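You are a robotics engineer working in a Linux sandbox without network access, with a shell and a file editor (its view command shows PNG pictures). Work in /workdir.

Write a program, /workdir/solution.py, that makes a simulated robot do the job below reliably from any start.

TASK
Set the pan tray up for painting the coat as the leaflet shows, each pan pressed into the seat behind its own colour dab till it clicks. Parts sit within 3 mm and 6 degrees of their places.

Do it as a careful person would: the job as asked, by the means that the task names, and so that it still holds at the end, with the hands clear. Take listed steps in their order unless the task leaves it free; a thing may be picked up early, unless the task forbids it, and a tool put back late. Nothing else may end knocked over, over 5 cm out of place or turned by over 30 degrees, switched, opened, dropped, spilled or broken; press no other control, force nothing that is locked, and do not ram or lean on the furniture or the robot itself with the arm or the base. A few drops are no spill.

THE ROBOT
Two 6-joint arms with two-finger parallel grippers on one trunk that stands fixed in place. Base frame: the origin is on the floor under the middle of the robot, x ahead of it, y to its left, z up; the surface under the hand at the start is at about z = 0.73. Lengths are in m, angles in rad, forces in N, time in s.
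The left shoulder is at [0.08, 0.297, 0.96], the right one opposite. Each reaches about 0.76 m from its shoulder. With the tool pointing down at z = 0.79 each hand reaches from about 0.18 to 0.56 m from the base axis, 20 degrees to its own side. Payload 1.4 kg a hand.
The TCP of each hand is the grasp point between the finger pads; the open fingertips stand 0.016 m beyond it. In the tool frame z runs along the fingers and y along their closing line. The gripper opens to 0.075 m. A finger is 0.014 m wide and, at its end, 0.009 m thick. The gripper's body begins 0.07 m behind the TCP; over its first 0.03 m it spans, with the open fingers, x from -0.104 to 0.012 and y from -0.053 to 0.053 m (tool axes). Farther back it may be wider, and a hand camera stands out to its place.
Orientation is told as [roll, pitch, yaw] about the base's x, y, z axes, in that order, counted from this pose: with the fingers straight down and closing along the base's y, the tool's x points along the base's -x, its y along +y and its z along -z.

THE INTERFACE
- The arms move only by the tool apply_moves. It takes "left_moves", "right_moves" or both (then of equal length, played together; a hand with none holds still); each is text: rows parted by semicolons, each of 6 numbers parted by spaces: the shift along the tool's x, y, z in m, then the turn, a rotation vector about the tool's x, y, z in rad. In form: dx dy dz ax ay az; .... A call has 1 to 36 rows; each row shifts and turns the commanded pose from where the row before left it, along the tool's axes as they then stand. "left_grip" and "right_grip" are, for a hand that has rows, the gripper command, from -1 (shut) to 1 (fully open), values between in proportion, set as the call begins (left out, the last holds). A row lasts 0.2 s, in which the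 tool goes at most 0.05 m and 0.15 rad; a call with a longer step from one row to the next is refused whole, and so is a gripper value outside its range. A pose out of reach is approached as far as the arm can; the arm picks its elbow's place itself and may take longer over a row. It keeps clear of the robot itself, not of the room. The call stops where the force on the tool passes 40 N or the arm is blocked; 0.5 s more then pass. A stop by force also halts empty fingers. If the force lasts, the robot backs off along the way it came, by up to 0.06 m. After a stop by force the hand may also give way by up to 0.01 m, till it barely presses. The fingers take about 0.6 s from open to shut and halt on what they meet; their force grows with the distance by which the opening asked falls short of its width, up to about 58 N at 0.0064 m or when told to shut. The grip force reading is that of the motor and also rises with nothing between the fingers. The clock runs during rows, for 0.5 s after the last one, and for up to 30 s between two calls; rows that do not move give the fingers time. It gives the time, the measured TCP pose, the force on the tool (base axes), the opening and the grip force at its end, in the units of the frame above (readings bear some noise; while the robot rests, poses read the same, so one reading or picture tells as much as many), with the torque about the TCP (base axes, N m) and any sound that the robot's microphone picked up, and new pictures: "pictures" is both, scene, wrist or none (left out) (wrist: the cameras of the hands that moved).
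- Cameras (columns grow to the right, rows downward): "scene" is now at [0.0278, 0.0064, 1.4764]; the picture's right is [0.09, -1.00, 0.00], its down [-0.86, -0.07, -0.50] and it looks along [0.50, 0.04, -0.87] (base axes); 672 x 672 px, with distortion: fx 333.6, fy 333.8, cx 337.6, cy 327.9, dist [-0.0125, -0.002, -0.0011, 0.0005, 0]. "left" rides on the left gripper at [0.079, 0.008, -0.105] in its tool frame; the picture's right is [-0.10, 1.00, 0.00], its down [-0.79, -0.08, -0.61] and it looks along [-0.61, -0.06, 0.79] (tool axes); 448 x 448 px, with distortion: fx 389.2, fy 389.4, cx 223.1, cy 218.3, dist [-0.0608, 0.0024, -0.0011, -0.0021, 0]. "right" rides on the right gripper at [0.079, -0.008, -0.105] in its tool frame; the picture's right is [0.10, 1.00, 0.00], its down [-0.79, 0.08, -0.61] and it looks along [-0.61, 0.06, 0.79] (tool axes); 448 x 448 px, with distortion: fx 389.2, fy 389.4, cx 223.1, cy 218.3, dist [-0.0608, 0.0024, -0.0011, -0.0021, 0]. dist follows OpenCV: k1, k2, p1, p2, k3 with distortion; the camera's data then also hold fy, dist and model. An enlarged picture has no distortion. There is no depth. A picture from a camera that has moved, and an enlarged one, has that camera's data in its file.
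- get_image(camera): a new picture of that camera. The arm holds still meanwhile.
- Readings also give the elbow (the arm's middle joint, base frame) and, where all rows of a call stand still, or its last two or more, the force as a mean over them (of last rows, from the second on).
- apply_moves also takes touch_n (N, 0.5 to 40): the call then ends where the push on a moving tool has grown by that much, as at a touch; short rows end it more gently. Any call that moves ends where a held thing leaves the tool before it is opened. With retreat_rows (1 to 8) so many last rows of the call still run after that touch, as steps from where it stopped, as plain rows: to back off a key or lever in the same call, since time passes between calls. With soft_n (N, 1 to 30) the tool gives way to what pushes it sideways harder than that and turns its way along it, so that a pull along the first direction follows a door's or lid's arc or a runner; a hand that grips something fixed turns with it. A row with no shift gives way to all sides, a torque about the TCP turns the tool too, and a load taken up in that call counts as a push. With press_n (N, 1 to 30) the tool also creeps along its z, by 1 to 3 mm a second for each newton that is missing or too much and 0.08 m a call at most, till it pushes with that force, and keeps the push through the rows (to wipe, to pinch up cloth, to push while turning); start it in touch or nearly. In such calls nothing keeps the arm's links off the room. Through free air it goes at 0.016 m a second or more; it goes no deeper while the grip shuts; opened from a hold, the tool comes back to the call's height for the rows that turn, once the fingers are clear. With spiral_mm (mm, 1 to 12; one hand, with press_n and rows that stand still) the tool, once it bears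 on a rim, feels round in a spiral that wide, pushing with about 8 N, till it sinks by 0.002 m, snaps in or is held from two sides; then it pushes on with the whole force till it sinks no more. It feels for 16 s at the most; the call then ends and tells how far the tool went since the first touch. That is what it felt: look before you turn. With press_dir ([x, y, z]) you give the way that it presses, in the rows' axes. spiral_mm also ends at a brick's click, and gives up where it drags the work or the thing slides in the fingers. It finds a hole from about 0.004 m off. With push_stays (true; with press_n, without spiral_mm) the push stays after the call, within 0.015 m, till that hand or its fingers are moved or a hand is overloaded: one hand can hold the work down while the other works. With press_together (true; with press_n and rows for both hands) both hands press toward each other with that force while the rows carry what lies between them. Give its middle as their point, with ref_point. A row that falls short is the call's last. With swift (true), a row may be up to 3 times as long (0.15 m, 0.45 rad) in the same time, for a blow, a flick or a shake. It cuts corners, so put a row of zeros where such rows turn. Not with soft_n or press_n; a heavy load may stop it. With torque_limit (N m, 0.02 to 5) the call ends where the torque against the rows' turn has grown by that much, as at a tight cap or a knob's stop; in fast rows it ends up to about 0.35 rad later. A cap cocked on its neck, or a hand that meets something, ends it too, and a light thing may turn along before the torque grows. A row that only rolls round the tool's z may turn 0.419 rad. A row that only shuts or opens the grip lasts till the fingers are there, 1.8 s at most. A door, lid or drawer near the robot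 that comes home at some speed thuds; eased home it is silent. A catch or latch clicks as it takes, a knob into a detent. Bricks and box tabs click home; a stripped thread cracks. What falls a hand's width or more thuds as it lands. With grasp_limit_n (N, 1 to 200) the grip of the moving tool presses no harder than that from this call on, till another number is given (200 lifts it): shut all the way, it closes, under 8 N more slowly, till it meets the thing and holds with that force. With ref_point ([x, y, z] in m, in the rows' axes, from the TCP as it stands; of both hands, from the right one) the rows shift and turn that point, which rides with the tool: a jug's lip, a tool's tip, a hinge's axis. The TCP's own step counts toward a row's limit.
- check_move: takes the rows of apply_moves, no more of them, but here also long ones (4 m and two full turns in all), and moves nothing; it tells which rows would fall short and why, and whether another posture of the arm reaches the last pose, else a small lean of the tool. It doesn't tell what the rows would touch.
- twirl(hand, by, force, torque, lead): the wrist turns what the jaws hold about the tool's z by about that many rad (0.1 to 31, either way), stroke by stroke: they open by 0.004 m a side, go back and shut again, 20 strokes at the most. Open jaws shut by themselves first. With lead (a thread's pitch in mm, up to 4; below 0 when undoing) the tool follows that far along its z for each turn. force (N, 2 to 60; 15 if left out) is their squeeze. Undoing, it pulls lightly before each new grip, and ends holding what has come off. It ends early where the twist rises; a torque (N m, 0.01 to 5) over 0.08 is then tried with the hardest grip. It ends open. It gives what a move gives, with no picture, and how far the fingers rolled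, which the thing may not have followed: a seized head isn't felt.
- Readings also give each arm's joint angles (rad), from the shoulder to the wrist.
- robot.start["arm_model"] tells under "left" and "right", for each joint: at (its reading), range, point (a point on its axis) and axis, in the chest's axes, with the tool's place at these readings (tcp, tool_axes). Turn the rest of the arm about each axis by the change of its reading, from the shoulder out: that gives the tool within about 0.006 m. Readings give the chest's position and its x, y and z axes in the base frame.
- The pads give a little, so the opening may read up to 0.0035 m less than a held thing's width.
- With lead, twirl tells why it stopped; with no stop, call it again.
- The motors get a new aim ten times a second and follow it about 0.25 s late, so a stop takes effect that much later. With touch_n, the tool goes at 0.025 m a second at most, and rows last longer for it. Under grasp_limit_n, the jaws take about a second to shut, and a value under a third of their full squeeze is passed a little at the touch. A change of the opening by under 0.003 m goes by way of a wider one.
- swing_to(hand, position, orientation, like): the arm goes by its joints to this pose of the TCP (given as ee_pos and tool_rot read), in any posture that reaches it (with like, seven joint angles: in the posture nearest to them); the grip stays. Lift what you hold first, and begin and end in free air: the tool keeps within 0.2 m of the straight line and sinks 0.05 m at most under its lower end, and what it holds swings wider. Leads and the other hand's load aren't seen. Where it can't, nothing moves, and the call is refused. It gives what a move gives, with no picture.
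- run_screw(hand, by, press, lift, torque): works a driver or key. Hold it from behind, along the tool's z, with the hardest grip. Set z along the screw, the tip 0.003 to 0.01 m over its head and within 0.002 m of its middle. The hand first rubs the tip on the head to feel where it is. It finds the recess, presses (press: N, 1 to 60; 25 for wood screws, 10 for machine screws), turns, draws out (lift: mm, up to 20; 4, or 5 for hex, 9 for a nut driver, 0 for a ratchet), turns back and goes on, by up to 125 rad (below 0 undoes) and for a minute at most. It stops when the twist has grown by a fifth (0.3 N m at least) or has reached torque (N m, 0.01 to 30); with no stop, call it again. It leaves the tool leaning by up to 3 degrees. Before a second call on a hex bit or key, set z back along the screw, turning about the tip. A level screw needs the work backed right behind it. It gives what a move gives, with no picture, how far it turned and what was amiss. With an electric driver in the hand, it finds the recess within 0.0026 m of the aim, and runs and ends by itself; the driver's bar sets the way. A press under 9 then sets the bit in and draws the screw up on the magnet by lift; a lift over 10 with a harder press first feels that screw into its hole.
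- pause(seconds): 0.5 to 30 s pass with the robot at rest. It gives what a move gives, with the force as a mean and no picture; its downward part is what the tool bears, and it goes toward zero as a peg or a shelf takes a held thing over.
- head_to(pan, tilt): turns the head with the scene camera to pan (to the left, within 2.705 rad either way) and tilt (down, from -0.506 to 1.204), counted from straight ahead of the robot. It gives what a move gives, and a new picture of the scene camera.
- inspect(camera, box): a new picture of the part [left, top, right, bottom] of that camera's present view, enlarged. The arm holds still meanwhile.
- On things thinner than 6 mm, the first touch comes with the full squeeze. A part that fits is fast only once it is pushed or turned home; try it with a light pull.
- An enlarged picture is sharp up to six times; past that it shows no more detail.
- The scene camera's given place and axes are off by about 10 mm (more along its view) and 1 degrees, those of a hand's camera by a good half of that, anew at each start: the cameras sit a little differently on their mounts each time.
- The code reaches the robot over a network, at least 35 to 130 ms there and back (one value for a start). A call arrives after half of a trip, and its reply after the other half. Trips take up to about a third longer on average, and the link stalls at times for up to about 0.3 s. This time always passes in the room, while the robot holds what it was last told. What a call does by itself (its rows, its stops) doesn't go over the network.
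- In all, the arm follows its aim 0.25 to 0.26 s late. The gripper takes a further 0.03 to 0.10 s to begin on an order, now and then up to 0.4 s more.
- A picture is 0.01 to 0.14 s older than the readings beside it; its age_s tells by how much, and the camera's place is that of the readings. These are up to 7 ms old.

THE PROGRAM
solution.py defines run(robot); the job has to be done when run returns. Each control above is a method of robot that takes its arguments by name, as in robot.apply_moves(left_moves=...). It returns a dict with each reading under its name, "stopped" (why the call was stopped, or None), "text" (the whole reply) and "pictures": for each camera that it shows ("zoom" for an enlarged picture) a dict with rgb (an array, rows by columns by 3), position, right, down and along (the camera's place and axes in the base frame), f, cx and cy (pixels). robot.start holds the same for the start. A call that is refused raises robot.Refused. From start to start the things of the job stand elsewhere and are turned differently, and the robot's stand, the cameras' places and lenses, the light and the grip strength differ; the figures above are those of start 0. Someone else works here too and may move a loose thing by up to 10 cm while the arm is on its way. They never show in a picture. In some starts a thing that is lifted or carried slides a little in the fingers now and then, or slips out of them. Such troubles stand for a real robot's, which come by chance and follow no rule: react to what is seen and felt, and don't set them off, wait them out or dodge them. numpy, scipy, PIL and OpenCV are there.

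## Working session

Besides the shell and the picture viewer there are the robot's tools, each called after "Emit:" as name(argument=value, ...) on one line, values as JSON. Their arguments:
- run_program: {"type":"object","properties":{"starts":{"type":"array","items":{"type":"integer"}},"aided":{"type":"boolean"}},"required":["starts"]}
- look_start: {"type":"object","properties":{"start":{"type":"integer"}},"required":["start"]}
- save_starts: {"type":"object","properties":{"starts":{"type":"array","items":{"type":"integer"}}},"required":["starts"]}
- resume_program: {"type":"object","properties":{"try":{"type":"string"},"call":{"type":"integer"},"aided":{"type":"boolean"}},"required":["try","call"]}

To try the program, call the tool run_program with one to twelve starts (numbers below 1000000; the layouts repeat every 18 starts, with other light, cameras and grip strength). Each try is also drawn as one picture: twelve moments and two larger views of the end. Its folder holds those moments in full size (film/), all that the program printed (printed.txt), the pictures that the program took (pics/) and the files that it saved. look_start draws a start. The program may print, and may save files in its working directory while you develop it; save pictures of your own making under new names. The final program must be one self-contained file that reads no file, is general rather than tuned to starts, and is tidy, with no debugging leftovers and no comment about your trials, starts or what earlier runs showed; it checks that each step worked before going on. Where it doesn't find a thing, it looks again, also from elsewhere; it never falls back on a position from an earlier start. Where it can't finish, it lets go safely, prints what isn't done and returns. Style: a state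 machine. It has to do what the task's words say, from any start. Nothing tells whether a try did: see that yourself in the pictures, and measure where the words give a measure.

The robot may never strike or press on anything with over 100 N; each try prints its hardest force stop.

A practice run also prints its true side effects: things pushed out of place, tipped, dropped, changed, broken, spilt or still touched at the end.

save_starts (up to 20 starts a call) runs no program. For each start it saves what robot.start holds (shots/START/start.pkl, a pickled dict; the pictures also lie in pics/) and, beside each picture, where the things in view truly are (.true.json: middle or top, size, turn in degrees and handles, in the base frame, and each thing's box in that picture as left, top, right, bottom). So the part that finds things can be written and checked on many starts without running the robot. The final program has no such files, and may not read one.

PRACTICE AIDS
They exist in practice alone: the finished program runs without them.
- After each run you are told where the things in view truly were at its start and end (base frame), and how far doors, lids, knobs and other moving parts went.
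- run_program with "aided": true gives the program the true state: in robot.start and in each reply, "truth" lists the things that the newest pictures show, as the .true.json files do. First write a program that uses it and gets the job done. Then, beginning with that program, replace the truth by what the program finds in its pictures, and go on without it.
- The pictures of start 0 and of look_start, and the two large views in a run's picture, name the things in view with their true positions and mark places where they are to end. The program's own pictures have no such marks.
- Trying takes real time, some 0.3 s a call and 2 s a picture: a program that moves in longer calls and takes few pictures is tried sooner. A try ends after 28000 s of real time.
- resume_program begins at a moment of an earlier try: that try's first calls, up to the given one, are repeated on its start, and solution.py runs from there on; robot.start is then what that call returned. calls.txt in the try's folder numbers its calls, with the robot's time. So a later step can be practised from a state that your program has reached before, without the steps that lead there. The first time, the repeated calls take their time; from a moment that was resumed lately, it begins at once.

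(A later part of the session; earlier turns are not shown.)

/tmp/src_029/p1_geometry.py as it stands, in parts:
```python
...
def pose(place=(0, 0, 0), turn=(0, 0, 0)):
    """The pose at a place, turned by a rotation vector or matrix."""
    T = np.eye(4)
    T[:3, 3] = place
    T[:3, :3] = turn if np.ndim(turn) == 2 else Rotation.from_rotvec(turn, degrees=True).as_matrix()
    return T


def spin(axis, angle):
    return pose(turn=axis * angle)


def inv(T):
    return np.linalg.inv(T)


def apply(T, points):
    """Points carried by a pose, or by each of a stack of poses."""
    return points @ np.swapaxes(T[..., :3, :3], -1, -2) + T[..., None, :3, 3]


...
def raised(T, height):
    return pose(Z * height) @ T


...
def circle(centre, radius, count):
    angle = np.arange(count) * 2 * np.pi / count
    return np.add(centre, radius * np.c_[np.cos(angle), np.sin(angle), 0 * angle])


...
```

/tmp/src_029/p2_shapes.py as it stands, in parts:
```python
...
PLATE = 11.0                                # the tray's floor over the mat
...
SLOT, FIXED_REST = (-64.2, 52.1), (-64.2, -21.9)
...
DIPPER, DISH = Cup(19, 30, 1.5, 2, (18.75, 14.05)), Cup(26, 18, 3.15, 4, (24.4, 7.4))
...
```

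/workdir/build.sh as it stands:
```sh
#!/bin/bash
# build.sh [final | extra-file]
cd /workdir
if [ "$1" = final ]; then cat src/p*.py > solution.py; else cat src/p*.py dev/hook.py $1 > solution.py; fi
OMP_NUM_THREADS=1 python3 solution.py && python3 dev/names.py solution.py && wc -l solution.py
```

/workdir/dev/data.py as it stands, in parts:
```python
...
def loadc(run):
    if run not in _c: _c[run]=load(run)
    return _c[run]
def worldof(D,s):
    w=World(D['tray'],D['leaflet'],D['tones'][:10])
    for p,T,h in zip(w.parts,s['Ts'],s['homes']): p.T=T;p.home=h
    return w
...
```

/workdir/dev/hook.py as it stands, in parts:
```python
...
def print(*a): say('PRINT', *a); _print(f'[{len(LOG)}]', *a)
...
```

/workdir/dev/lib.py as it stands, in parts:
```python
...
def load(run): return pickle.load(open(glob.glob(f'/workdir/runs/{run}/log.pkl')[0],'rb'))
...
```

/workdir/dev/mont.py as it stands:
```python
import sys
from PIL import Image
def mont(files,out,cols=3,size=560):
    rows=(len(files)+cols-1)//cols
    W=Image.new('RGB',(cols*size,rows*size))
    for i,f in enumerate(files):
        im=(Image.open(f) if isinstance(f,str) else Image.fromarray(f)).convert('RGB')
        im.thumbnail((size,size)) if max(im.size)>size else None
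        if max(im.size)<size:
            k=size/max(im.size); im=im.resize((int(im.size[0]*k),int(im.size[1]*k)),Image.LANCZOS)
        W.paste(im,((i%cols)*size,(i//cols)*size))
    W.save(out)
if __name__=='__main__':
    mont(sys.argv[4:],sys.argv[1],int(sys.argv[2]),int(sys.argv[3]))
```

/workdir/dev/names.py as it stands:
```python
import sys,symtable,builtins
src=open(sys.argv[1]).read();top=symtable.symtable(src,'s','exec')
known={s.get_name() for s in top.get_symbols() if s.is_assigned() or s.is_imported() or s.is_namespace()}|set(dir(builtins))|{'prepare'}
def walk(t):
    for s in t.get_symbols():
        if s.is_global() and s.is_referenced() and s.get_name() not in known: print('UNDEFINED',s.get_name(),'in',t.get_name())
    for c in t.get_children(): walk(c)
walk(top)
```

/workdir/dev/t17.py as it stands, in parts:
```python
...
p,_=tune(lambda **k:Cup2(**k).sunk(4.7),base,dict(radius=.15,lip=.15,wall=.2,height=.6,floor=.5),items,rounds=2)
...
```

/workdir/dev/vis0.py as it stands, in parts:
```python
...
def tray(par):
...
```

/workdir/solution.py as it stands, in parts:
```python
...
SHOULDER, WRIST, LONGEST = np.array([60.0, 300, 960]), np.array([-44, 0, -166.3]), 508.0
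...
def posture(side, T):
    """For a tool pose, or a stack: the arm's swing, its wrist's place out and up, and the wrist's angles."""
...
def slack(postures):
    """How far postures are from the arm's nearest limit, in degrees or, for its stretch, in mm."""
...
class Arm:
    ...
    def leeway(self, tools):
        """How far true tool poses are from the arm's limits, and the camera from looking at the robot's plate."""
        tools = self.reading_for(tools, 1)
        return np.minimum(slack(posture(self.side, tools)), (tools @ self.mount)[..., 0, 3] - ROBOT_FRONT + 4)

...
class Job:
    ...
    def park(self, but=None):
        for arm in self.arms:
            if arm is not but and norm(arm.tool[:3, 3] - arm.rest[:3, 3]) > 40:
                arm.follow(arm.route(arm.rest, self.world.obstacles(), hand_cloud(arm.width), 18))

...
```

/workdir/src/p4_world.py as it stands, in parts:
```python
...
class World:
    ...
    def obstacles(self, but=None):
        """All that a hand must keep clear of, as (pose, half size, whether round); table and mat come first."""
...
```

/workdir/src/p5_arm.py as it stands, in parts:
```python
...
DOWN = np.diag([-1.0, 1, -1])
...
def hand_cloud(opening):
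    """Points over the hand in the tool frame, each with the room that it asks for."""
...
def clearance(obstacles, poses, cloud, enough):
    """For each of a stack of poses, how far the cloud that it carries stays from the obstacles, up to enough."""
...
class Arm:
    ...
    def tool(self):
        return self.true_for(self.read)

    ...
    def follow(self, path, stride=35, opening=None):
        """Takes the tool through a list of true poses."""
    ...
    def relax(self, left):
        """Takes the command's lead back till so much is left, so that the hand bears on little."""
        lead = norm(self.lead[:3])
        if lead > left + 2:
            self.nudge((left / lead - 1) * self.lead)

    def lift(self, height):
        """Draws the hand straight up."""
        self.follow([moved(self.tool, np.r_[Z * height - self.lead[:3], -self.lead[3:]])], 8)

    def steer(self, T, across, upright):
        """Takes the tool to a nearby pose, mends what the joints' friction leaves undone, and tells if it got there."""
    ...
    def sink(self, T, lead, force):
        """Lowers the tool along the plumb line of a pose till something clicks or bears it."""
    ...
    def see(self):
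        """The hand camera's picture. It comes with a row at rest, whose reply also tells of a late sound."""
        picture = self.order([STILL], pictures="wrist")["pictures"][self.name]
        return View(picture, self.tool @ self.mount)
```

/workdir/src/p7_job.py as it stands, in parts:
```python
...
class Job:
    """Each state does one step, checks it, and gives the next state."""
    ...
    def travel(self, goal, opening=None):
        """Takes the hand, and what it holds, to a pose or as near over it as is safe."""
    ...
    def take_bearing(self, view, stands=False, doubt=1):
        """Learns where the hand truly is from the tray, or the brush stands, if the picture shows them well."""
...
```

```bash
cd /workdir; R=runs/036_start139; python3 dev/mont.py /tmp/m.png 3 600 $R/ov_0378_tray.jpg $R/ov_0388_tray.jpg $R/ov_0548_tray.jpg $R/ov_0596_tray.jpg $R/ov_0600_tray.jpg $R/ov_0636_check.jpg; cat dev/data.py; grep -n "def hand_shape" -A22 src/p2*.py
```

```text
from lib import *
_c={}
def loadc(run):
    if run not in _c: _c[run]=load(run)
    return _c[run]
def worldof(D,s):
    w=World(D['tray'],D['leaflet'],D['tones'][:10])
    for p,T,h in zip(w.parts,s['Ts'],s['homes']): p.T=T;p.home=h
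    return w
def cases(pattern,name):
    "yields (run, snap before, snap after, view factory, world)"
    for d in sorted(glob.glob('/workdir/runs/'+pattern)):
        run=d.split('/')[-1]
        try: D=loadc(run)
        except Exception: continue
        S=D['snap']
        for i,s in enumerate(S):
            if s['name']=='in '+name:
                a=next(t for t in S[i:] if t['name']==name)
                yield run,s,a,D
def viewof(run,s,a,D,but=None,tool=None,held=True):
    w=worldof(D,s);tool=s['tool'] if tool is None else tool
    v=runview(run,a['pic'],tool@a['mount'],D)
    th=[(tool,hand_shape(s['width']))]+[(p.T,p.shape) for i,p in enumerate(w.parts) if p.T is not None and i!=but]
    if s['grip'] is not None and but!=s['part']: th.append((tool@s['grip'],w.parts[s['part']].shape))
    v.hide(th);take_light(v,w.mat)
    return v,w
92:def hand_shape(opening):
93-    """The fingers and the gripper's body in the tool frame."""
94-    shape = Shape()
95-    for side in (1, -1):
96-        def spot(x, out, z):
97-            return x, side * (opening / 2 + out), z
98-        shape.path([spot(8.2, 1.67, 11.2), spot(8.4, 6.18, -15.1), spot(8.6, 22.57, -54.9)])
99-        if opening > 60:
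100-            shape.path([spot(-2.8, -1.46, 11.2), spot(-41.1, 0.95, -28.9)])
101-        levels = [[spot(x, out, z) for x in (8.5, back) for out in (inner, outer)] for z, back, inner, outer
102-                  in ((15, -3, -1, 1.5), (-15, -28, 0, 6.2), (-70, -80, 0, 29))]
103-        shape.solids += [hull(levels[0] + levels[1]), hull(levels[1] + levels[2])]
104-    shape.solids.append(hull(corners((-104, -53, -100), (10, 53, -66))))
105-    return shape
106-
107-
108-TRAY, REST, BRUSH = tray_shape(), rest_shape(), brush_shape()
109-PAN, BLANK_PAN = pan_shape(True), pan_shape(False)      # white paint makes no edge in its pan
110-DIPPER, DISH = Cup(19, 30, 1.5, 2, (18.75, 14.05)), Cup(26, 18, 3.15, 4, (24.4, 7.4))
111-STANDS = stands_shape()
112-MAT = Shape((170, 350, 0), step=6.0)
113-MAT.frame((-10, 0, 0), 170, 350)
114-TRAY_ON_MAT = Shape(step=8.0)               # as much as a picture of the whole table shows
```

View /tmp/m.png

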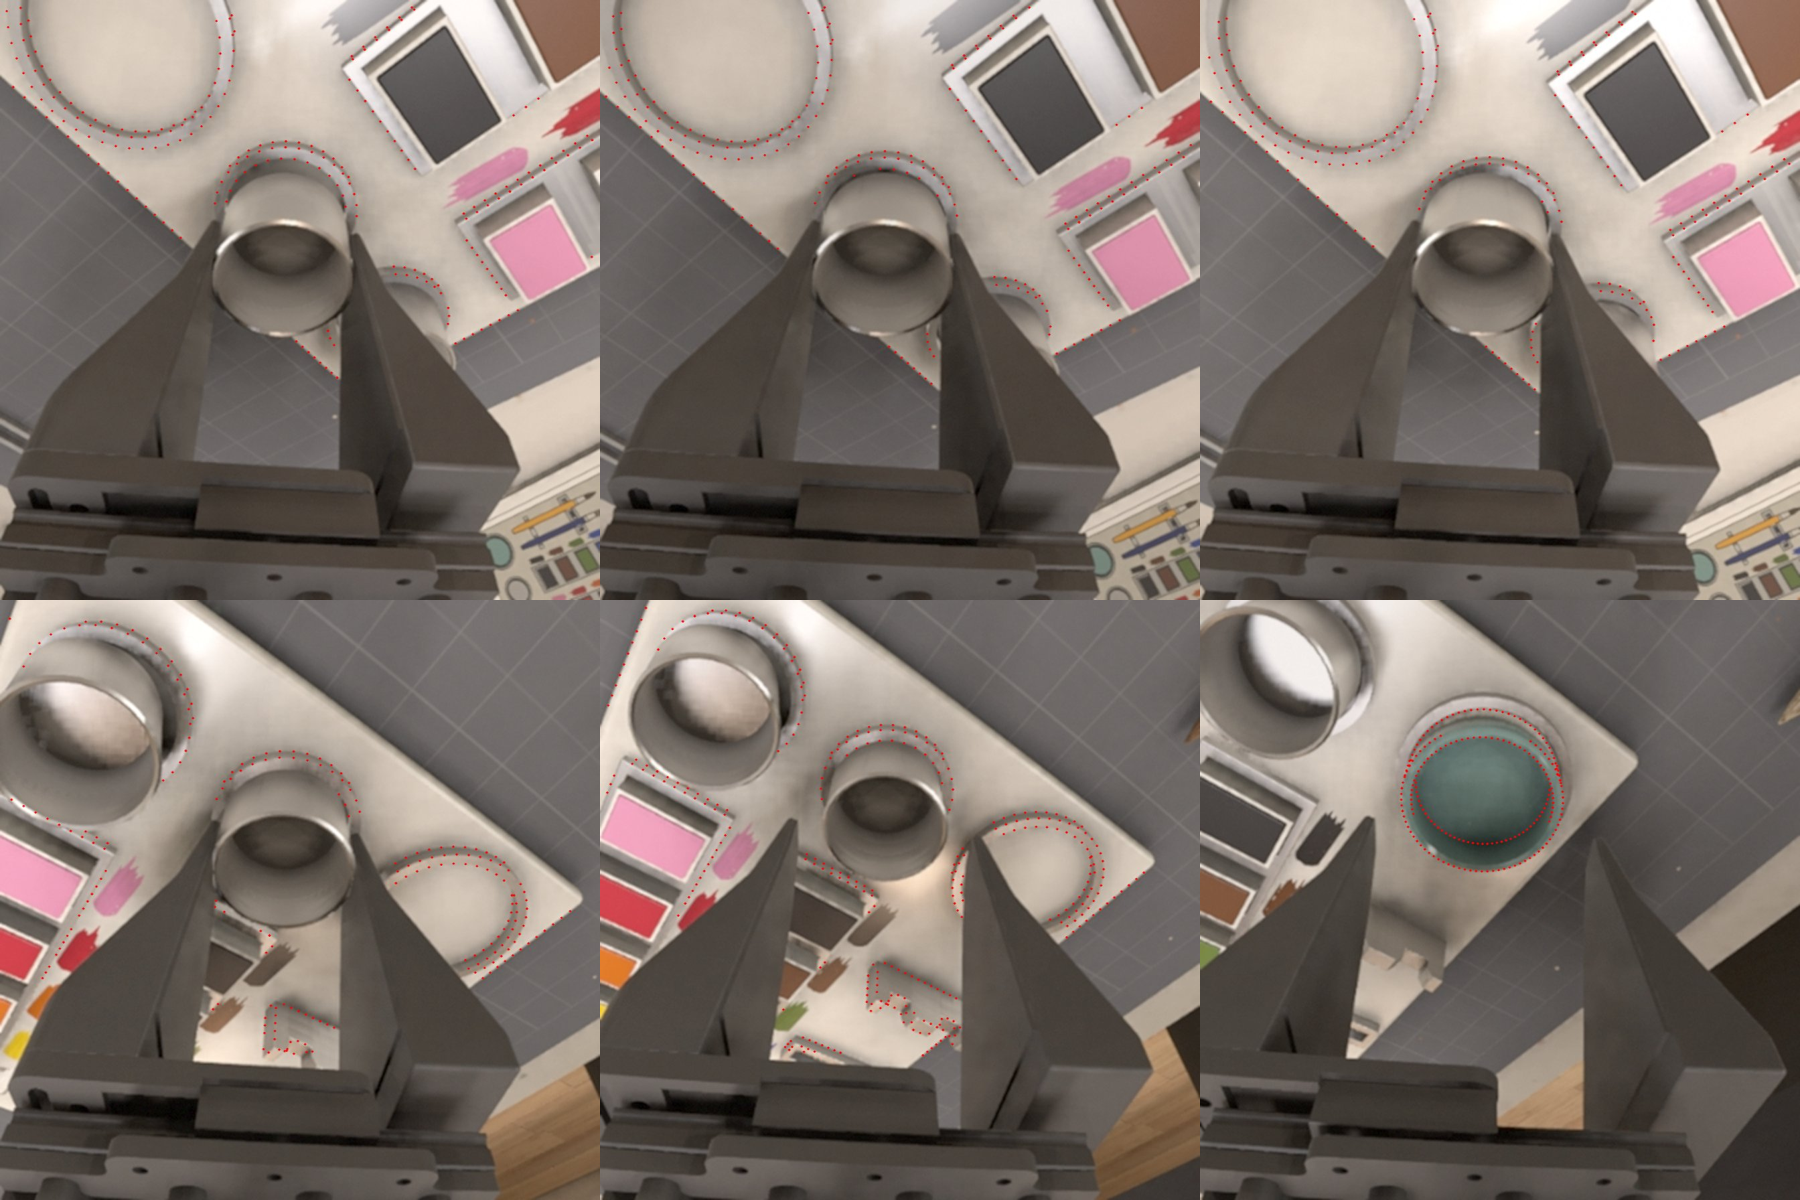

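```bash
cd /workdir/dev; cat > t80.py <<'EOF'
from data import *
np.set_printoptions(suppress=True,precision=1,linewidth=200)
for run,calls in (('036_start139',(388,400,412,440,480,520,548)),('029_start133',(324,350,370,420,448))):
    D=loadc(run)
    for c in calls:
        s=min((s for s in D['snap'] if s['name']=='take_bearing'),key=lambda s:abs(s['call']-c))
        w=worldof(D,s); T=w.parts[10].T; tool=s['tool']
        rim=apply(inv(tool)@T,circle((0,0,15),19,72))
        cl=clearance([(T,DIPPER.half,True)],tool[None],hand_cloud(s['width']+1.5),20)[0]
        near=rim[(abs(rim[:,1])>17)&(abs(rim[:,1])<32)]
        near=near[near[:,0]>near[:,0].max()-8]
        held=(inv(tool)@(tool@s['grip']))[:3,3]
        print(run,s['call'],'clear %.1f'%cl,'held',held,'rim',[tuple(p.round(1)) for p in near[::3]])
EOF
OMP_NUM_THREADS=1 python3 t80.py | sed 's/np.float64//g'
```

```text
036_start139 388 clear 12.6 held [-1.2  0.3 12.3] rim [((-28.6), (32.0), (3.8)), ((-31.9), (28.3), (3.8)), ((-36.1), (25.6), (3.8))]
036_start139 400 clear 13.3 held [-1.3  0.3 12.5] rim [((-29.4), (31.7), (4.2)), ((-32.8), (28.1), (4.1)), ((-37.0), (25.4), (4.1))]
036_start139 412 clear 13.3 held [-1.4  0.3 12.6] rim [((-29.3), (31.7), (4.3)), ((-32.7), (28.0), (4.3)), ((-36.8), (25.3), (4.3))]
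036_start139 440 clear 13.1 held [-1.3  0.3 12.5] rim [((-29.5), (30.9), (4.1)), ((-32.8), (27.2), (4.1)), ((-37.0), (24.6), (4.1))]
036_start139 480 clear 9.2 held [-1.3  0.3 12.5] rim [((-22.7), (31.9), (4.4)), ((-26.4), (28.6), (4.4))]
036_start139 520 clear 13.0 held [-1.5  0.3 12.7] rim [((-29.3), (31.6), (3.4)), ((-32.4), (27.7), (3.3)), ((-36.3), (24.7), (3.3))]
036_start139 548 clear 13.2 held [-1.3  0.3 12.5] rim [((-31.7), (30.8), (2.0)), ((-35.6), (27.8), (2.0))]
029_start133 324 clear 8.4 held [ 2.8  0.2 12.2] rim [((-23.9), (31.3), (2.6)), ((-27.3), (27.6), (2.5)), ((-31.4), (25.0), (2.5))]
029_start133 350 clear 8.7 held [ 3.   0.1 11.7] rim [((-24.1), (31.4), (2.8)), ((-27.5), (27.7), (2.8)), ((-31.6), (25.0), (2.8))]
029_start133 370 clear 11.1 held [ 3.   0.1 11.8] rim [((-27.5), (31.7), (2.9)), ((-31.2), (28.4), (2.9))]
029_start133 420 clear 7.4 held [ 2.9  0.1 11.9] rim [((-21.8), (31.5), (2.8)), ((-25.4), (28.1), (2.8))]
029_start133 448 clear 9.5 held [ 2.9  0.1 11.9] rim [((-24.9), (31.7), (3.0)), ((-28.3), (28.1), (3.0)), ((-32.5), (25.4), (3.1))]
```

```bash
cd /workdir; sed -n 1,92p src/p2*.py
```

```text
# ------------------------------------------------------------------ the things and their places

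MAT_TOP, MAT_THICKNESS = 738.0, 8.0
ROBOT_FRONT = 172.0                         # the edge of the plate that carries the arms
PLATE = 11.0                                # the tray's floor over the mat
SEATS = [(x, 108.0 - 37 * k) for x in (68.0, 4.0) for k in range(5)]    # the back row first
DAB_BEFORE_SEAT = 27.5
RINGS = [(67.9, -98.1), (7.9, -98.1), (-60.1, -98.1)]
SLOT, FIXED_REST = (-64.2, 52.1), (-64.2, -21.9)
NOTCH, NOTCH_FLOOR = 14.0, 16.0
BRUSH_MIDDLE = 24.1
# Blocks in the frame of the tray or the mat: x, y, half length, half width, top.
ON_TRAY = [(0, 0, 100, 135, PLATE), (*SEATS[2], 21, 91, PLATE + 3.5), (*SEATS[7], 21, 91, PLATE + 3.5),
           (4, -98, 88, 30, PLATE + 4.7), (*SLOT, 30.6, 8, PLATE + 5.6), (*FIXED_REST, 27, 4, PLATE + 24)]
BRUSH_STANDS = [(x, y) for x in (-124, -64) for y in (-217, -287)]
ON_MAT = [(40, -200, 260, 637, -MAT_THICKNESS), (-10, 0, 170, 350, 0), (20, -295, 31, 8, 6)]
ON_MAT += [(x, y, 12.5, 4, 8) for x, y in BRUSH_STANDS]
POSTS = [(x + side * 9, y, 3.5, 4, 16) for x, y in BRUSH_STANDS for side in (1, -1)]
# Lightness and chroma against the mat.
WHITE, STEEL, BLACK = (0.9, 0.01, 0.03, -0.04), (-0.2, 0.04, 0.01, -0.05), (-0.8, 0.03, 0, -0.03)
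TEAL, BLUE, YELLOW = (0.1, -0.15, 0.1, 0.05), (-0.3, -0.3, -0.14, 0.44), (0.15, 0.75, 0.42, -1.17)


def add_rest(shape, centre):
    outer, inner = [(26.9, 11.4), (22.35, 11.4), (19.4, 7.6), (19.4, 3.6)], [(8.6, 3.6), (8.6, 7.6), (5.75, 11.4)]
    shape.slab(centre, 3.9, [(26.9, -12)] + outer + inner,
               [[(0, -12), (26.9, -12), (26.9, 3.6)], [(0, 3.6)] + inner, [(26.9, 3.6)] + outer])


def tray_shape():
    shape = Shape((100, 135, 35), step=4.0)
    walls = [(seat, 17.3, 12.45, 3.45, -1) for seat in SEATS]
    walls += [(seat, 21.0, 91.1, 3.45, 1) for seat in (SEATS[2], SEATS[7])]
    walls += [(SLOT, 27.5, 4.6, 5.6, -1), (SLOT, 30.6, 8.0, 5.6, 1)]
    for place, half_x, half_y, height, facing in walls:
        shape.frame((*place, PLATE + height), half_x, half_y)
        if half_y > 5:
            shape.frame((*place, PLATE), half_x, half_y, facing)
    for place, bore in zip(RINGS, (19.43, 19.43, 26.43)):
        for radius, facing in ((bore, -1), (bore + 3.55, 1)):
            shape.ring((*place, PLATE + 4.7), radius)
            shape.ring((*place, PLATE), radius, facing)
    add_rest(shape, (*FIXED_REST, PLATE + 12))
    shape.frame((0, 0, PLATE - 3), 97, 132, -1, rounding=3)
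    return shape


def pan_shape(painted):
    shape = Shape((17, 12, 7))
    shape.slab((0, 0, 0), 12, [(17, -3.85), (17, 7)], [])
    shape.frame((0, 0, -7), 14, 9)
    shape.solids = [hull(np.r_[corners((-17, -12, -3.85), (17, 12, 7)), corners((-14, -9, -7), (14, 9, 7))])]
    if painted:
        shape.frame((0, 0, 7.1), 15.55, 10.55)
    shape.skin = np.array([(x, y, 7.0) for x in (-11, 0, 11) for y in (-6, 0, 6)])
    shape.same.append(spin(Z, 180))
    shape.stances += [spin(X, 90), spin(X, 180), spin(Y, 90)]
    return shape


def rest_shape():
    shape = Shape((27, 4, 12))
    add_rest(shape, (0, 0, 0))
    shape.skin = np.array([(x, 0, z) for x in range(-24, 25, 8) for z in (-6, 2)], float)
    shape.same.append(spin(Z, 180))
    shape.stances += [spin(X, 90), spin(X, 180)]
    return shape


def brush_shape():
    shape = Shape((80, 5, 5))
    butt = [(-77 - 3 * np.cos(angle), 3.1 * np.sin(angle)) for angle in np.linspace(0, np.pi / 2, 9)]
    shape.turned(X, butt + [(-58, 4.93), (40, 4.93), (59, 3.7), (66, 4), (79, 0.8)])
    for station, radius in ((40, 5), (59.5, 3.7)):
        hoop = circle((0, 0, station), radius, 20)[:, ::-1]
        for a, b in zip(hoop, np.roll(hoop, 1, axis=0)):
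            shape.path([a, b], (a + b) * (0, 1, 1) / (2 * radius))
    shape.solids = [hull(corners((-76, -3, -3), (76, 3, 3)))]
    shape.skin = np.outer(np.arange(-76, 40, 6), X)
    shape.same = [spin(X, roll + flip) for flip in (0, 180) for roll in (0, 10, -10, 20, -20)]
    return shape


def stands_shape():
    shape = Shape()
    horn = [(11.85, 0), (11.85, 15.5), (8.2, 15.5), (5.4, 11.6), (5.4, 8)]
    for x, y in BRUSH_STANDS:
        shape.slab((x, y, 0), 3.9, horn, [[(0, 0), (11.85, 0), (11.85, 8)], horn])
    return shape


def hand_shape(opening):
```

```bash
cd /workdir; cat > dev/x10.py <<'EOF'
def prepare(job):
    def ch(j):
        arm=j.arms[0]
        if not arm.fixes:
            j.arms[1].fixes=[(np.zeros(6),np.zeros(6))]
            return j.calibrate
        j.arm=arm; w=j.world
        for lean,ds in ((0,(12,17,22,27,32,37,42,47)),(-20,(25,32,39,46,53)),(20,(12,20,28))):
            for d in ds:
                aim=w.tray@pose((FIXED_REST[0],FIXED_REST[1]+4+d,PLATE),Z*-90)@pose(turn=DOWN)@spin(Y,lean)@pose((0,0,-16))
                if d==ds[0]: j.travel(raised(aim,60),4)
                else: arm.follow([raised(aim,34)],10)
                j.take_bearing(arm.see())
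                arm.steer(raised(aim,30),1.5,3)
                j.take_bearing(arm.see())
                arm.sink(aim,13,12)
                arm.relax(7)
                j.take_bearing(arm.see())
                e=apply(inv(arm.tool)@w.tray,np.array([(FIXED_REST[0],FIXED_REST[1]+s*3.9,PLATE+23.4) for s in (1,-1)]))
                tip=apply(inv(w.tray)@arm.tool,np.array([(7,0,16),(-7,0,16)]))[:,2].min()-PLATE
                print(lean,d,'edges',e[0].round(1),e[1].round(1),'tip over plate %.1f'%tip,'w %.1f'%arm.width)
                arm.lift(34-tip)
        for p in w.parts: p.home=True
        return j.finish
    Job.choose=ch
EOF
./build.sh dev/x10.py
```

```text
2008 solution.py
```

Emit:
run_program(starts=[7], aided=true)

```text
start 7: the program ran to its end; ended at 492 s after 425 calls; force stops 0; side effects: none; picture: runs/037_start7/film.png
truly, at the start (base frame, m): steel dipper middle [0.498, -0.336, 0.749], turned -67.0 degrees; steel dipper middle [0.493, -0.221, 0.753], turned 47.0 degrees; mixing dish middle [0.399, -0.184, 0.747], turned 64.0 degrees; black brush rest middle [0.294, -0.34, 0.746], turned 141.0 degrees; blue sable brush middle [0.276, -0.222, 0.751], turned 180.0 degrees; yellow sable brush middle [0.336, -0.222, 0.751], turned 180.0 degrees; olive green pan middle [0.27, 0.335, 0.745], turned -90.0 degrees; ultramarine blue pan middle [0.263, 0.288, 0.745], turned 127.0 degrees; lemon yellow pan middle [0.27, 0.219, 0.745], turned -90.0 degrees; crimson red pan middle [0.345, 0.335, 0.745], turned -90.0 degrees; chestnut orange pan middle [0.345, 0.277, 0.745], turned -90.0 degrees; rose pink pan middle [0.345, 0.219, 0.745], turned -90.0 degrees; white pan middle [0.42, 0.335, 0.745], turned -90.0 degrees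; black pan middle [0.42, 0.277, 0.745], turned -90.0 degrees; violet pan middle [0.42, 0.219, 0.745], turned -90.0 degrees; umber brown pan middle [0.5, 0.353, 0.745], turned 51.0 degrees
truly, at the end (base frame, m): steel dipper middle [0.498, -0.337, 0.749], turned -67.0 degrees; steel dipper middle [0.493, -0.221, 0.753], turned 47.0 degrees; mixing dish middle [0.399, -0.184, 0.747], turned 64.0 degrees; black brush rest middle [0.294, -0.341, 0.746], turned 140.0 degrees; blue sable brush middle [0.276, -0.222, 0.751], turned -180.0 degrees; yellow sable brush middle [0.336, -0.222, 0.751], turned -180.0 degrees; olive green pan middle [0.27, 0.335, 0.745], turned -90.0 degrees; ultramarine blue pan middle [0.263, 0.288, 0.745], turned 127.0 degrees; lemon yellow pan middle [0.27, 0.219, 0.745], turned -90.0 degrees; crimson red pan middle [0.345, 0.335, 0.745], turned -90.0 degrees; chestnut orange pan middle [0.345, 0.277, 0.745], turned -90.0 degrees; rose pink pan middle [0.345, 0.219, 0.745], turned -90.0 degrees; white pan middle [0.42, 0.335, 0.745], turned -90.0 degrees; black pan middle [0.42, 0.277, 0.745], turned -90.0 degrees; violet pan middle [0.42, 0.219, 0.745], turned -90.0 degrees; umber brown pan middle [0.5, 0.353, 0.745], turned 51.0 degrees
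[33] 0 12 edges [-12.5   0.4   4.3] [-20.3   0.4   4.2] tip over plate 11.7 w 3.4
[56] 0 17 edges [-16.6  -1.1   4.3] [-24.4  -1.1   4.3] tip over plate 11.6 w 3.3
[80] 0 22 edges [-22.8  -0.8   4.3] [-30.6  -0.8   4.3] tip over plate 11.6 w 3.4
[104] 0 27 edges [-27.5  -1.3   4.3] [-35.3  -1.3   4.4] tip over plate 11.6 w 3.3
[134] 0 32 edges [-33.4  -0.1  -7.7] [-41.2  -0.1  -7.7] tip over plate -0.3 w 3.4
[164] 0 37 edges [-37.1  -1.   -7.5] [-44.9  -1.   -7.4] tip over plate -0.3 w 3.3
[195] 0 42 edges [-42.7  -0.9  -7.5] [-50.5  -1.   -7.5] tip over plate -0.3 w 3.4
[225] 0 47 edges [-48.8  -0.7  -7.7] [-56.6  -0.7  -7.7] tip over plate -0.3 w 3.4
[252] -20 25 edges [-30.5  -0.9   4.7] [-37.8  -0.9   7.4] tip over plate -0.3 w 3.4
[280] -20 32 edges [-38.7  -0.9   7.3] [-46.   -0.9  10. ] tip over plate -0.3 w 3.4
[308] -20 39 edges [-44.2  -0.3   9.4] [-51.5  -0.3  12.1] tip over plate -0.3 w 3.3
[336] -20 46 edges [-51.1  -0.7  12. ] [-58.4  -0.8  14.7] tip over plate -0.3 w 3.4
[364] -20 53 edges [-57.2  -2.2  14.4] [-64.6  -2.2  17.1] tip over plate -0.3 w 3.4
[385] 20 12 edges [-9.5  1.   6.7] [-16.8   1.    4. ] tip over plate 15.6 w 3.4
[404] 20 20 edges [-18.1  -1.    6.7] [-25.4  -1.    4. ] tip over plate 18.4 w 3.4
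[422] 20 28 edges [-26.9  -0.5   5.9] [-34.2  -0.5   3.2] tip over plate 20.7 w 3.4
real 705 cpu 75 calls 425 catches 0 pops 0
```

```bash
cd /workdir; cat > dev/x10.py <<'EOF'
def prepare(job):
    def ch(j):
        if not all(a.fixes for a in j.arms): return j.calibrate
        w=j.world
        for k,yaw,turn,ds in ((0,-90,spin(Y,22),(34,40,46,52,58,64,70,77,84,92,100)),(1,0,spin(X,-42),(10,15,20,25,30,35,40,45,50,56))):
            arm=j.arm=j.arms[k]; j.park(but=arm)
            for d in ds:
                aim=w.tray@pose((FIXED_REST[0],FIXED_REST[1]+4+d,PLATE),Z*yaw)@pose(turn=DOWN)@turn@pose((0,0,-16))
                if d==ds[0]:
                    print('wrist',(aim@pose(WRIST))[:3,3]-aim[:3,3], arm.leeway(aim))
                    j.travel(raised(aim,70),4)
                else: arm.follow([raised(aim,44)],10)
                j.take_bearing(arm.see())
                arm.steer(raised(aim,40),1.5,3)
                ok=j.take_bearing(arm.see())
                arm.sink(aim,13,12)
                arm.relax(7)
                ok=ok,j.take_bearing(arm.see())
                e=apply(inv(arm.tool)@w.tray,np.array([(FIXED_REST[0],FIXED_REST[1]+s*3.9,PLATE+23.4) for s in (1,-1)]))
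                tip=apply(inv(w.tray)@arm.tool,np.array([(0,0,16)]))[:,2].min()-PLATE
                print(d,'edges',e[0].round(1),e[1].round(1),'tip over plate %.1f'%tip,'w %.1f'%arm.width,all(ok))
                arm.lift(44-tip)
        for p in w.parts: p.home=True
        return j.finish
    Job.choose=ch
EOF
./build.sh dev/x10.py; cat > /tmp/q.py <<'EOF'
exec(open('/workdir/solution.py').read())
for k,yaw,turn in ((0,-90,spin(Y,22)),(1,0,spin(X,-42))):
    aim=pose((336,40,749),Z*yaw)@pose(turn=DOWN)@turn@pose((0,0,-16))
    print((aim@pose(WRIST))[:3,3]-aim[:3,3], slack(posture(1-2*k,aim)), apply(aim,np.array([(-31,0,4.3),(-104,0,-70),(0,53,-70),(0,-53,-70)])))
EOF
python3 /tmp/q.py
```

```text
2008 solution.py
[0] [   0.   -103.09  137.71] 18.693576368799693 [[336.     6.87 748.24]
 [336.   -88.64 789.78]
 [389.     7.78 828.74]
 [283.     7.78 828.74]]
[0] [  44.   -111.28  123.58] 54.09042569382422 [[367.    32.17 757.69]
 [440.   -17.55 812.91]
 [336.    21.84 848.37]
 [336.   -56.93 777.45]]
```

Emit:
run_program(starts=[7], aided=true)

```text
start 7: the program ran to its end; ended at 724 s after 609 calls; force stops 0; side effects: none; picture: runs/038_start7/film.png
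truly, at the start (base frame, m): steel dipper middle [0.498, -0.336, 0.749], turned -67.0 degrees; steel dipper middle [0.493, -0.221, 0.753], turned 47.0 degrees; mixing dish middle [0.399, -0.184, 0.747], turned 64.0 degrees; black brush rest middle [0.294, -0.34, 0.746], turned 141.0 degrees; blue sable brush middle [0.276, -0.222, 0.751], turned 180.0 degrees; yellow sable brush middle [0.336, -0.222, 0.751], turned 180.0 degrees; olive green pan middle [0.27, 0.335, 0.745], turned -90.0 degrees; ultramarine blue pan middle [0.263, 0.288, 0.745], turned 127.0 degrees; lemon yellow pan middle [0.27, 0.219, 0.745], turned -90.0 degrees; crimson red pan middle [0.345, 0.335, 0.745], turned -90.0 degrees; chestnut orange pan middle [0.345, 0.277, 0.745], turned -90.0 degrees; rose pink pan middle [0.345, 0.219, 0.745], turned -90.0 degrees; white pan middle [0.42, 0.335, 0.745], turned -90.0 degrees; black pan middle [0.42, 0.277, 0.745], turned -90.0 degrees; violet pan middle [0.42, 0.219, 0.745], turned -90.0 degrees; umber brown pan middle [0.5, 0.353, 0.745], turned 51.0 degrees
truly, at the end (base frame, m): steel dipper middle [0.498, -0.337, 0.749], turned -67.0 degrees; steel dipper middle [0.493, -0.221, 0.753], turned 47.0 degrees; mixing dish middle [0.399, -0.184, 0.747], turned 64.0 degrees; black brush rest middle [0.294, -0.341, 0.746], turned 140.0 degrees; blue sable brush middle [0.276, -0.222, 0.751], turned 180.0 degrees; yellow sable brush middle [0.336, -0.222, 0.751], turned 180.0 degrees; olive green pan middle [0.27, 0.335, 0.745], turned -90.0 degrees; ultramarine blue pan middle [0.263, 0.288, 0.745], turned 127.0 degrees; lemon yellow pan middle [0.27, 0.219, 0.745], turned -90.0 degrees; crimson red pan middle [0.345, 0.335, 0.745],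 turned -90.0 degrees; chestnut orange pan middle [0.345, 0.277, 0.745], turned -90.0 degrees; rose pink pan middle [0.345, 0.219, 0.745], turned -90.0 degrees; white pan middle [0.42, 0.335, 0.745], turned -90.0 degrees; black pan middle [0.42, 0.277, 0.745], turned -90.0 degrees; violet pan middle [0.42, 0.219, 0.745], turned -90.0 degrees; umber brown pan middle [0.5, 0.353, 0.745], turned 51.0 degrees
[12] wrist [  -0.11 -103.09  137.71] 23.311410903356347
[33] 34 edges [-31.5  -0.    4.1] [-38.7   0.    1.2] tip over plate 24.4 w 3.3 True
[62] 40 edges [-33.2  -0.7 -11.1] [-40.4  -0.7 -14.1] tip over plate 10.9 w 3.4 True
[89] 46 edges [-38.9  -1.5 -10.2] [-46.1  -1.5 -13.1] tip over plate 13.7 w 3.3 True
[116] 52 edges [-45.3  -0.9 -11.8] [-52.5  -0.9 -14.7] tip over plate 14.5 w 3.4 True
[147] 58 edges [-51.2  -0.6 -24.2] [-58.4  -0.6 -27.3] tip over plate 6.0 w 3.3 True
[178] 64 edges [-53.5   0.4 -23.9] [-60.7   0.4 -26.9] tip over plate 6.7 w 3.4 True
[208] 70 edges [-59.6  -0.8 -24.8] [-66.9  -0.9 -27.8] tip over plate 8.0 w 3.3 True
[239] 77 edges [-66.4   0.  -28.4] [-73.6   0.  -31.3] tip over plate 7.0 w 3.3 True
[269] 84 edges [-72.4  -0.7 -29.5] [-79.7  -0.7 -32.4] tip over plate 8.3 w 3.4 True
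[300] 92 edges [-79.5  -0.2 -36.3] [-86.7  -0.2 -39.3] tip over plate 5.8 w 3.3 True
[332] 100 edges [-86.9   1.  -40.8] [-94.1   1.  -43.7] tip over plate 3.7 w 3.3 True
[334] wrist [  43.88 -111.32  123.58] 54.2832494457179
[354] 10 edges [  1.7 -11.    9.1] [  1.7 -16.8   3.7] tip over plate 25.8 w 4.0 True
[377] 15 edges [  0.3 -12.    3.9] [  0.3 -17.7  -1.4] tip over plate 22.7 w 4.0 True
[402] 20 edges [  1.3 -12.   -5.9] [  1.3 -17.7 -11.2] tip over plate 15.5 w 4.1 True
[429] 25 edges [  0.9 -14.2  -8.2] [  0.9 -19.9 -13.5] tip over plate 15.3 w 4.2 True
[455] 30 edges [  0.9 -18.1 -11.8] [  0.9 -23.8 -17.1] tip over plate 15.2 w 4.2 True
[484] 35 edges [  1.6 -20.1 -18.7] [  1.6 -25.9 -24. ] tip over plate 11.5 w 4.2 True
[514] 40 edges [  1.1 -20.1 -25. ] [  1.2 -25.8 -30.3] tip over plate 7.0 w 4.1 True
[545] 45 edges [ -0.4 -22.1 -26.7] [ -0.4 -27.8 -32. ] tip over plate 7.0 w 4.1 True
[575] 50 edges [ -1.1 -26.  -30.3] [ -1.1 -31.7 -35.7] tip over plate 7.3 w 4.1 True
[606] 56 edges [ -0.6 -31.1 -33.8] [ -0.6 -36.8 -39.1] tip over plate 7.7 w 4.1 True
real 956 cpu 118 calls 609 catches 0 pops 0
```

```bash
cd /workdir/dev; cat lib.py | head -30; cat > t81.py <<'EOF'
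from data import *
import re
np.set_printoptions(suppress=True,precision=1,linewidth=200)
FINGER=[(16,-8,9),(10,-9,9),(4.3,-31.5,10),(-3,-31.5,10),(-10.7,-45,17),(-18,-45,18),(-25,-59,20),(-40,-73,24),(-55,-87,29)]
def newcloud(o):
    return np.array([(x,s*(o/2+out),z,0) for z,back,thick in FINGER for s in (1,-1) for out in (0,thick/2,thick) for x in np.linspace(back,7 if z>9 else 8.5,12)],float)
rows=[]
for d in sorted(glob.glob('/workdir/runs/02[789]_*')+glob.glob('/workdir/runs/036_*')):
    run=d.split('/')[-1]
    try: D=load(run)
    except Exception: continue
    S=D['snap']; L=D['log']
    ch=[i for i,s in enumerate(S) if s['name']=='choose']
    for i,j in zip(ch,ch[1:]):
        s=S[i]
        if not s['leg'] or s['part'] is None: continue
        seg=S[i:j]; names=[t['name'] for t in seg]
        pr=[t for t in seg if t['name']=='in press']
        leg=s['leg']; w=worldof(D,s); part=w.parts[s['part']]
        obs=w.obstacles(but=part)
        a=(leg['start']@leg['entry'])[None]
        pick=(clearance(obs,a,hand_cloud(leg['opening']),9)[0],clearance(obs,a,newcloud(leg['opening']),9)[0])
        place=(9,9)
        if pr:
            t=pr[0]; tool=(leg['end']@inv(t['grip']))[None]
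            place=(clearance(obs,tool,hand_cloud(leg['width']+3.6),9)[0],clearance(obs,tool,newcloud(leg['width']+3.6),9)[0])
        pops=sum('pop' in str(l[2].get('heard')) for l in L[s['call']:S[j]['call']])
        rows.append((run,s['call'],s['part'],*pick,*place,pops,'ease_in' in names,'recover' in names,'secure' in names,bool(pr),any(t['name']=='feel' for t in seg)))
    
import pickle; pickle.dump(rows,open('/tmp/rows.pkl','wb'))
A=np.array([r[2:] for r in rows],float)
print('placements: newclear bin, n, pops, ease, recover, secure')
for kind,m in (('pans',A[:,0]<10),('others',A[:,0]>=10)):
  for lo,hi in ((-99,-3),(-3,-1),(-1,0),(0,1),(1,2),(2,3),(3,99)):
    k=m&(A[:,9]>0)&(A[:,4]>=lo)&(A[:,4]<hi)
    print(kind,lo,hi,k.sum(),A[k,5:9].sum(0))
print('picks: newclear bin, n, recover without feel')
for lo,hi in ((-99,-3),(-3,-1),(-1,0),(0,1),(1,2),(2,3),(3,99)):
    k=(A[:,2]>=lo)&(A[:,2]<hi)
    print(lo,hi,k.sum(),((A[k,7]>0)&(A[k,10]==0)).sum())
EOF
cd ..; ./build.sh; cd dev; OMP_NUM_THREADS=1 python3 t81.py
```

```text
import glob,pickle,json,sys,time
for _f in sorted(glob.glob('/workdir/src/p[0-9]*.py')): exec(compile(open(_f).read(),_f,'exec'))
sys.path.insert(0,'/workdir/dev')
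from mont import mont
np.set_printoptions(suppress=True,linewidth=200,precision=2)
def load(run): return pickle.load(open(glob.glob(f'/workdir/runs/{run}/log.pkl')[0],'rb'))
def draw(view,items,k=2,gamma=0.7,crop=None):
    im=cv2.resize(np.uint8(255*(view.rgb/255.)**gamma),None,fx=k,fy=k,interpolation=cv2.INTER_CUBIC)
    cols=[(255,0,0),(0,200,0),(0,120,255),(255,0,255),(255,160,0)]
    for j,(shape,T) in enumerate(items):
        for u,w in view.outline(shape,T)[1]:
            cv2.circle(im,(int(((u+.5)*k-.5)*16),int(((w+.5)*k-.5)*16)),18,cols[j%5],-1,cv2.LINE_AA,4)
    if crop is not None:
        u,w=(np.array(crop[:2])*k).astype(int);r=int(crop[2]*k)
        im=cv2.copyMakeBorder(im,r,r,r,r,0)[max(w,0):max(w,0)+2*r,max(u,0):max(u,0)+2*r]
    return im
def ortho(view,T,ext,res=0.1,grid=5,gamma=0.6):
    "picture rectified onto the plane z=0 of pose T"
    A,B=np.meshgrid(np.arange(ext[0],ext[1],res),np.arange(ext[2],ext[3],res))
    im=view.sample(view.project(apply(T,np.stack([A,B,0*A],-1).reshape(-1,3))).reshape(*A.shape,2),view.rgb)
    im=np.uint8(255*(im/255.)**gamma).copy();o=im.copy()
    for x in np.arange(np.ceil(ext[0]/grid)*grid,ext[1],grid): cv2.line(o,(int(round((x-ext[0])/res)),0),(int(round((x-ext[0])/res)),9999),(255,0,0) if x==0 else (0,200,255),1)
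    for x in np.arange(np.ceil(ext[2]/grid)*grid,ext[3],grid): cv2.line(o,(0,int(round((x-ext[2])/res))),(9999,int(round((x-ext[2])/res))),(255,0,0) if x==0 else (0,200,255),1)
    return cv2.addWeighted(im,.55,o,.45,0)
def stack(ims,out):
    w=max(i.shape[1] for i in ims)
    cv2.imwrite(out,np.vstack([cv2.copyMakeBorder(i,0,4,0,w-i.shape[1],0) for i in ims])[...,::-1])
def runview(run,call,camera=None,D=None):
    D=D or load(run);r=D['log'][call-1][2];name=list(r['pictures'])[0];p=dict(r['pictures'][name])
    k=sum(len(l[2]['pictures']) for l in D['log'][:call-1])
1983 solution.py
placements: newclear bin, n, pops, ease, recover, secure
pans -99 -3 0 [0. 0. 0. 0.]
pans -3 -1 1 [0. 0. 0. 0.]
pans -1 0 5 [1. 3. 1. 3.]
pans 0 1 32 [ 3.  1.  0. 14.]
pans 1 2 148 [19. 21.  3. 23.]
pans 2 3 65 [ 6. 13.  0.  8.]
pans 3 99 214 [ 1. 22.  0.  1.]
others -99 -3 3 [0. 1. 1. 0.]
others -3 -1 3 [0. 1. 1. 0.]
others -1 0 11 [0. 0. 0. 0.]
others 0 1 6 [0. 0. 0. 0.]
others 1 2 11 [0. 0. 0. 0.]
others 2 3 16 [0. 0. 0. 0.]
others 3 99 244 [ 0. 15.  7.  0.]
picks: newclear bin, n, recover without feel
-99 -3 1 0
-3 -1 3 1
-1 0 6 3
0 1 11 0
1 2 49 1
2 3 21 0
3 99 842 4
```

```bash
cd /workdir; grep -h "dipper at" runs/02[0-9]_*/trace.txt runs/036*/trace.txt | grep -v "w38" | cut -c1-150; cat dev/t5.py; cd dev; OMP_NUM_THREADS=1 timeout 550 python3 t5.py 1 2 3 4 12 > /tmp/plan_old.txt 2>&1; tail -20 /tmp/plan_old.txt
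```

```text
[11 t64.0] == back dipper at [ 752. -290.  745.] tilt 0: right c29.2 w4/24 lean 38,15 slack 11,42 via [414. -71. 753.]
[11 t64.8] == back dipper at [ 662. -278.  750.] tilt 16: right c18.2 w4/24 lean 19,0 slack 24,52 via [341. -77. 753.]
[11 t64.3] == back dipper at [ 775. -261.  745.] tilt 0: right c37.9 w4/26 lean 45,0 slack 12,41 via [429. -62. 753.]
[16 t78.9] == back dipper at [ 775. -261.  745.] tilt 1: right c38.0 w4/26 lean 44,0 slack 11,41 via [429. -62. 753.]
[11 t66.4] == back dipper at [ 755. -302.  745.] tilt 0: right c29.4 w4/26 lean 40,0 slack 15,44 via [419. -81. 753.]
[11 t66.1] == back dipper at [ 760. -244.  745.] tilt 0: right c39.8 w4/26 lean 45,0 slack 20,37 via [393.  -6. 753.]
[11 t67.5] == back dipper at [ 768. -238.  745.] tilt 0: right c40.0 w4/26 lean 45,0 slack 18,37 via [400.  -3. 753.]
[11 t65.7] == back dipper at [ 780. -263.  745.] tilt 0: right c39.4 w4/26 lean 45,0 slack 10,41 via [429. -62. 753.]
[11 t66.0] == back dipper at [ 763. -254.  745.] tilt 0: right c39.2 w4/26 lean 45,0 slack 16,41 via [401. -56. 753.]
[589 t907.1] == back dipper at [ 750. -301.  745.] tilt 2: right c30.7 w4/26 lean 40,15 slack 16,36 via [402.  24. 753.]
[386 t571.1] == front dipper at [ 776. -208.  745.] tilt 1: right c31.2 w4/26 lean 46,15 slack 9,35 via [412.   6. 753.]
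[320 t729.9] == front dipper at [622.  44. 745.] tilt 0: left c13.7 w4/20 lean 21,15 slack 14,47 via [390. 205. 753.]
[322 t741.9] == front dipper at [622.  44. 745.] tilt 0: left c14.1 w4/24 lean 25,0 slack 22,50 via [390. 205. 753.]
[580 t857.4] == back dipper at [ 751. -312.  745.] tilt 1: right c30.7 w4/26 lean 41,15 slack 18,36 via [399.   8. 753.]
[344 t486.1] == back dipper at [ 760. -220.  745.] tilt 1: right c41.0 w4/26 lean 47,15 slack 16,36 via [391.  -5. 753.]
[622 t1024.2] == back dipper at [ 742. -319.  745.] tilt 2: right c30.1 w4/26 lean 41,15 slack 17,36 via [388.  -2. 753.]
from t1 import *
class FR: pass
def true_world(s):
    log,tr=survey(s);TR=pose(np.r_[np.array(tr['pan tray'][0]['centre'][:2])*1000,738])
    _,leaf,Ts=pickle.load(open(f'/tmp/world{s}.pkl','rb'))
    w=World(TR,leaf,[WHITE]*10)
    for i,p in enumerate(w.parts):
        t=tr[truename(i,p)][1 if i==11 else 0];p.T=truthpose(t)
        if 3<t['tilt']<60:
            tips=pose(p.T[:3,3])@TIPS@pose(turn=p.T[:3,:3]);tips=tips[abs(tilt(tips)-t['tilt'])<2.1];p.T=tips[w.rise(p,tips).argmin()]
    r=FR();r.start=log[0][2]
    return w,[Arm('left',r.start,None),Arm('right',r.start,None)]
def desc(leg):
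    a,b=leg.start@leg.entry,leg.end@leg.hold
    return f"{leg.arm.name[0]} c{leg.cost:.1f} w{leg.width:.0f}/{leg.opening:.0f} lean {180-tilt(a):.0f} slack {slack(posture(leg.arm.side,a)):.0f},{slack(posture(leg.arm.side,b)):.0f}"+('' if leg.last else f' via {leg.end[:2,3].round(0)}')
if __name__=='__main__':
  for s in map(int,sys.argv[1:]):
    w,arms=true_world(s);print('L',s,w.tray[:2,3]);t0=time.time();out=[]
    for i,p in enumerate(w.parts):
        o=f'{i}:';t1=time.time()
        for k in range(3):
            leg=plan_leg(w,arms,p)
            if leg is None: o+=f' NONE {p.T[:3,3]}';break
            o+=' ['+desc(leg)+']';p.T=leg.end;p.relays+=1
            if leg.last: break
        p.T=p.goal
        if 'via' in o or 'NONE' in o or leg.cost>11 or len(sys.argv)==2: print('  ',o,f't{time.time()-t1:.0f}',flush=True)
    print('  t',round(time.time()-t0,1))
   8: [l c14.7 w24/38 lean 30 slack 26,65] t0
   9: [l c14.6 w24/38 lean 30 slack 77,48] t0
   10: [r c19.5 w38/52 lean 40 slack 57,32] t0
   11: [r c20.4 w38/52 lean 40 slack 14,79] t1
   13: [r c5.8 w8/22 lean 0 slack 18,30 via [400.   0.]] [l c1.3 w8/22 lean 0 slack 37,26] t2
  t 8.2
L 4 [550. -20.]
   0: [l c16.1 w24/38 lean 30 slack 77,15] t0
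   1: [l c25.2 w24/38 lean 40 slack 48,37] t2
   2: [l c26.3 w24/38 lean 40 slack 46,18] t2
   3: [l c29.0 w24/38 lean 0 slack 34,51 via [400. 160.]] [r c25.7 w24/38 lean 40 slack 61,23] t1
   4: [l c28.7 w24/38 lean 0 slack 26,51 via [400. 160.]] [r c25.2 w24/38 lean 40 slack 61,42] t2
   7: [l c14.7 w24/38 lean 30 slack 36,34] t0
   8: [l c18.8 w24/38 lean 30 slack 18,11] t0
   9: [l c16.0 w34/48 lean 0 slack 16,41 via [400.  80.]] [r c9.5 w24/38 lean 20 slack 56,18] t2
   11: [r c16.7 w38/52 lean 40 slack 23,59 via [400.   0.]] [r c3.9 w38/52 lean 10 slack 35,15] t2
  t 12.7
L 12 [350.  30.]
   1: [l c10.9 w24/38 lean 20 slack 44,38 via [485. 270.]] [l c3.3 w34/48 lean 0 slack 36,41] t2
  t 7.7
```

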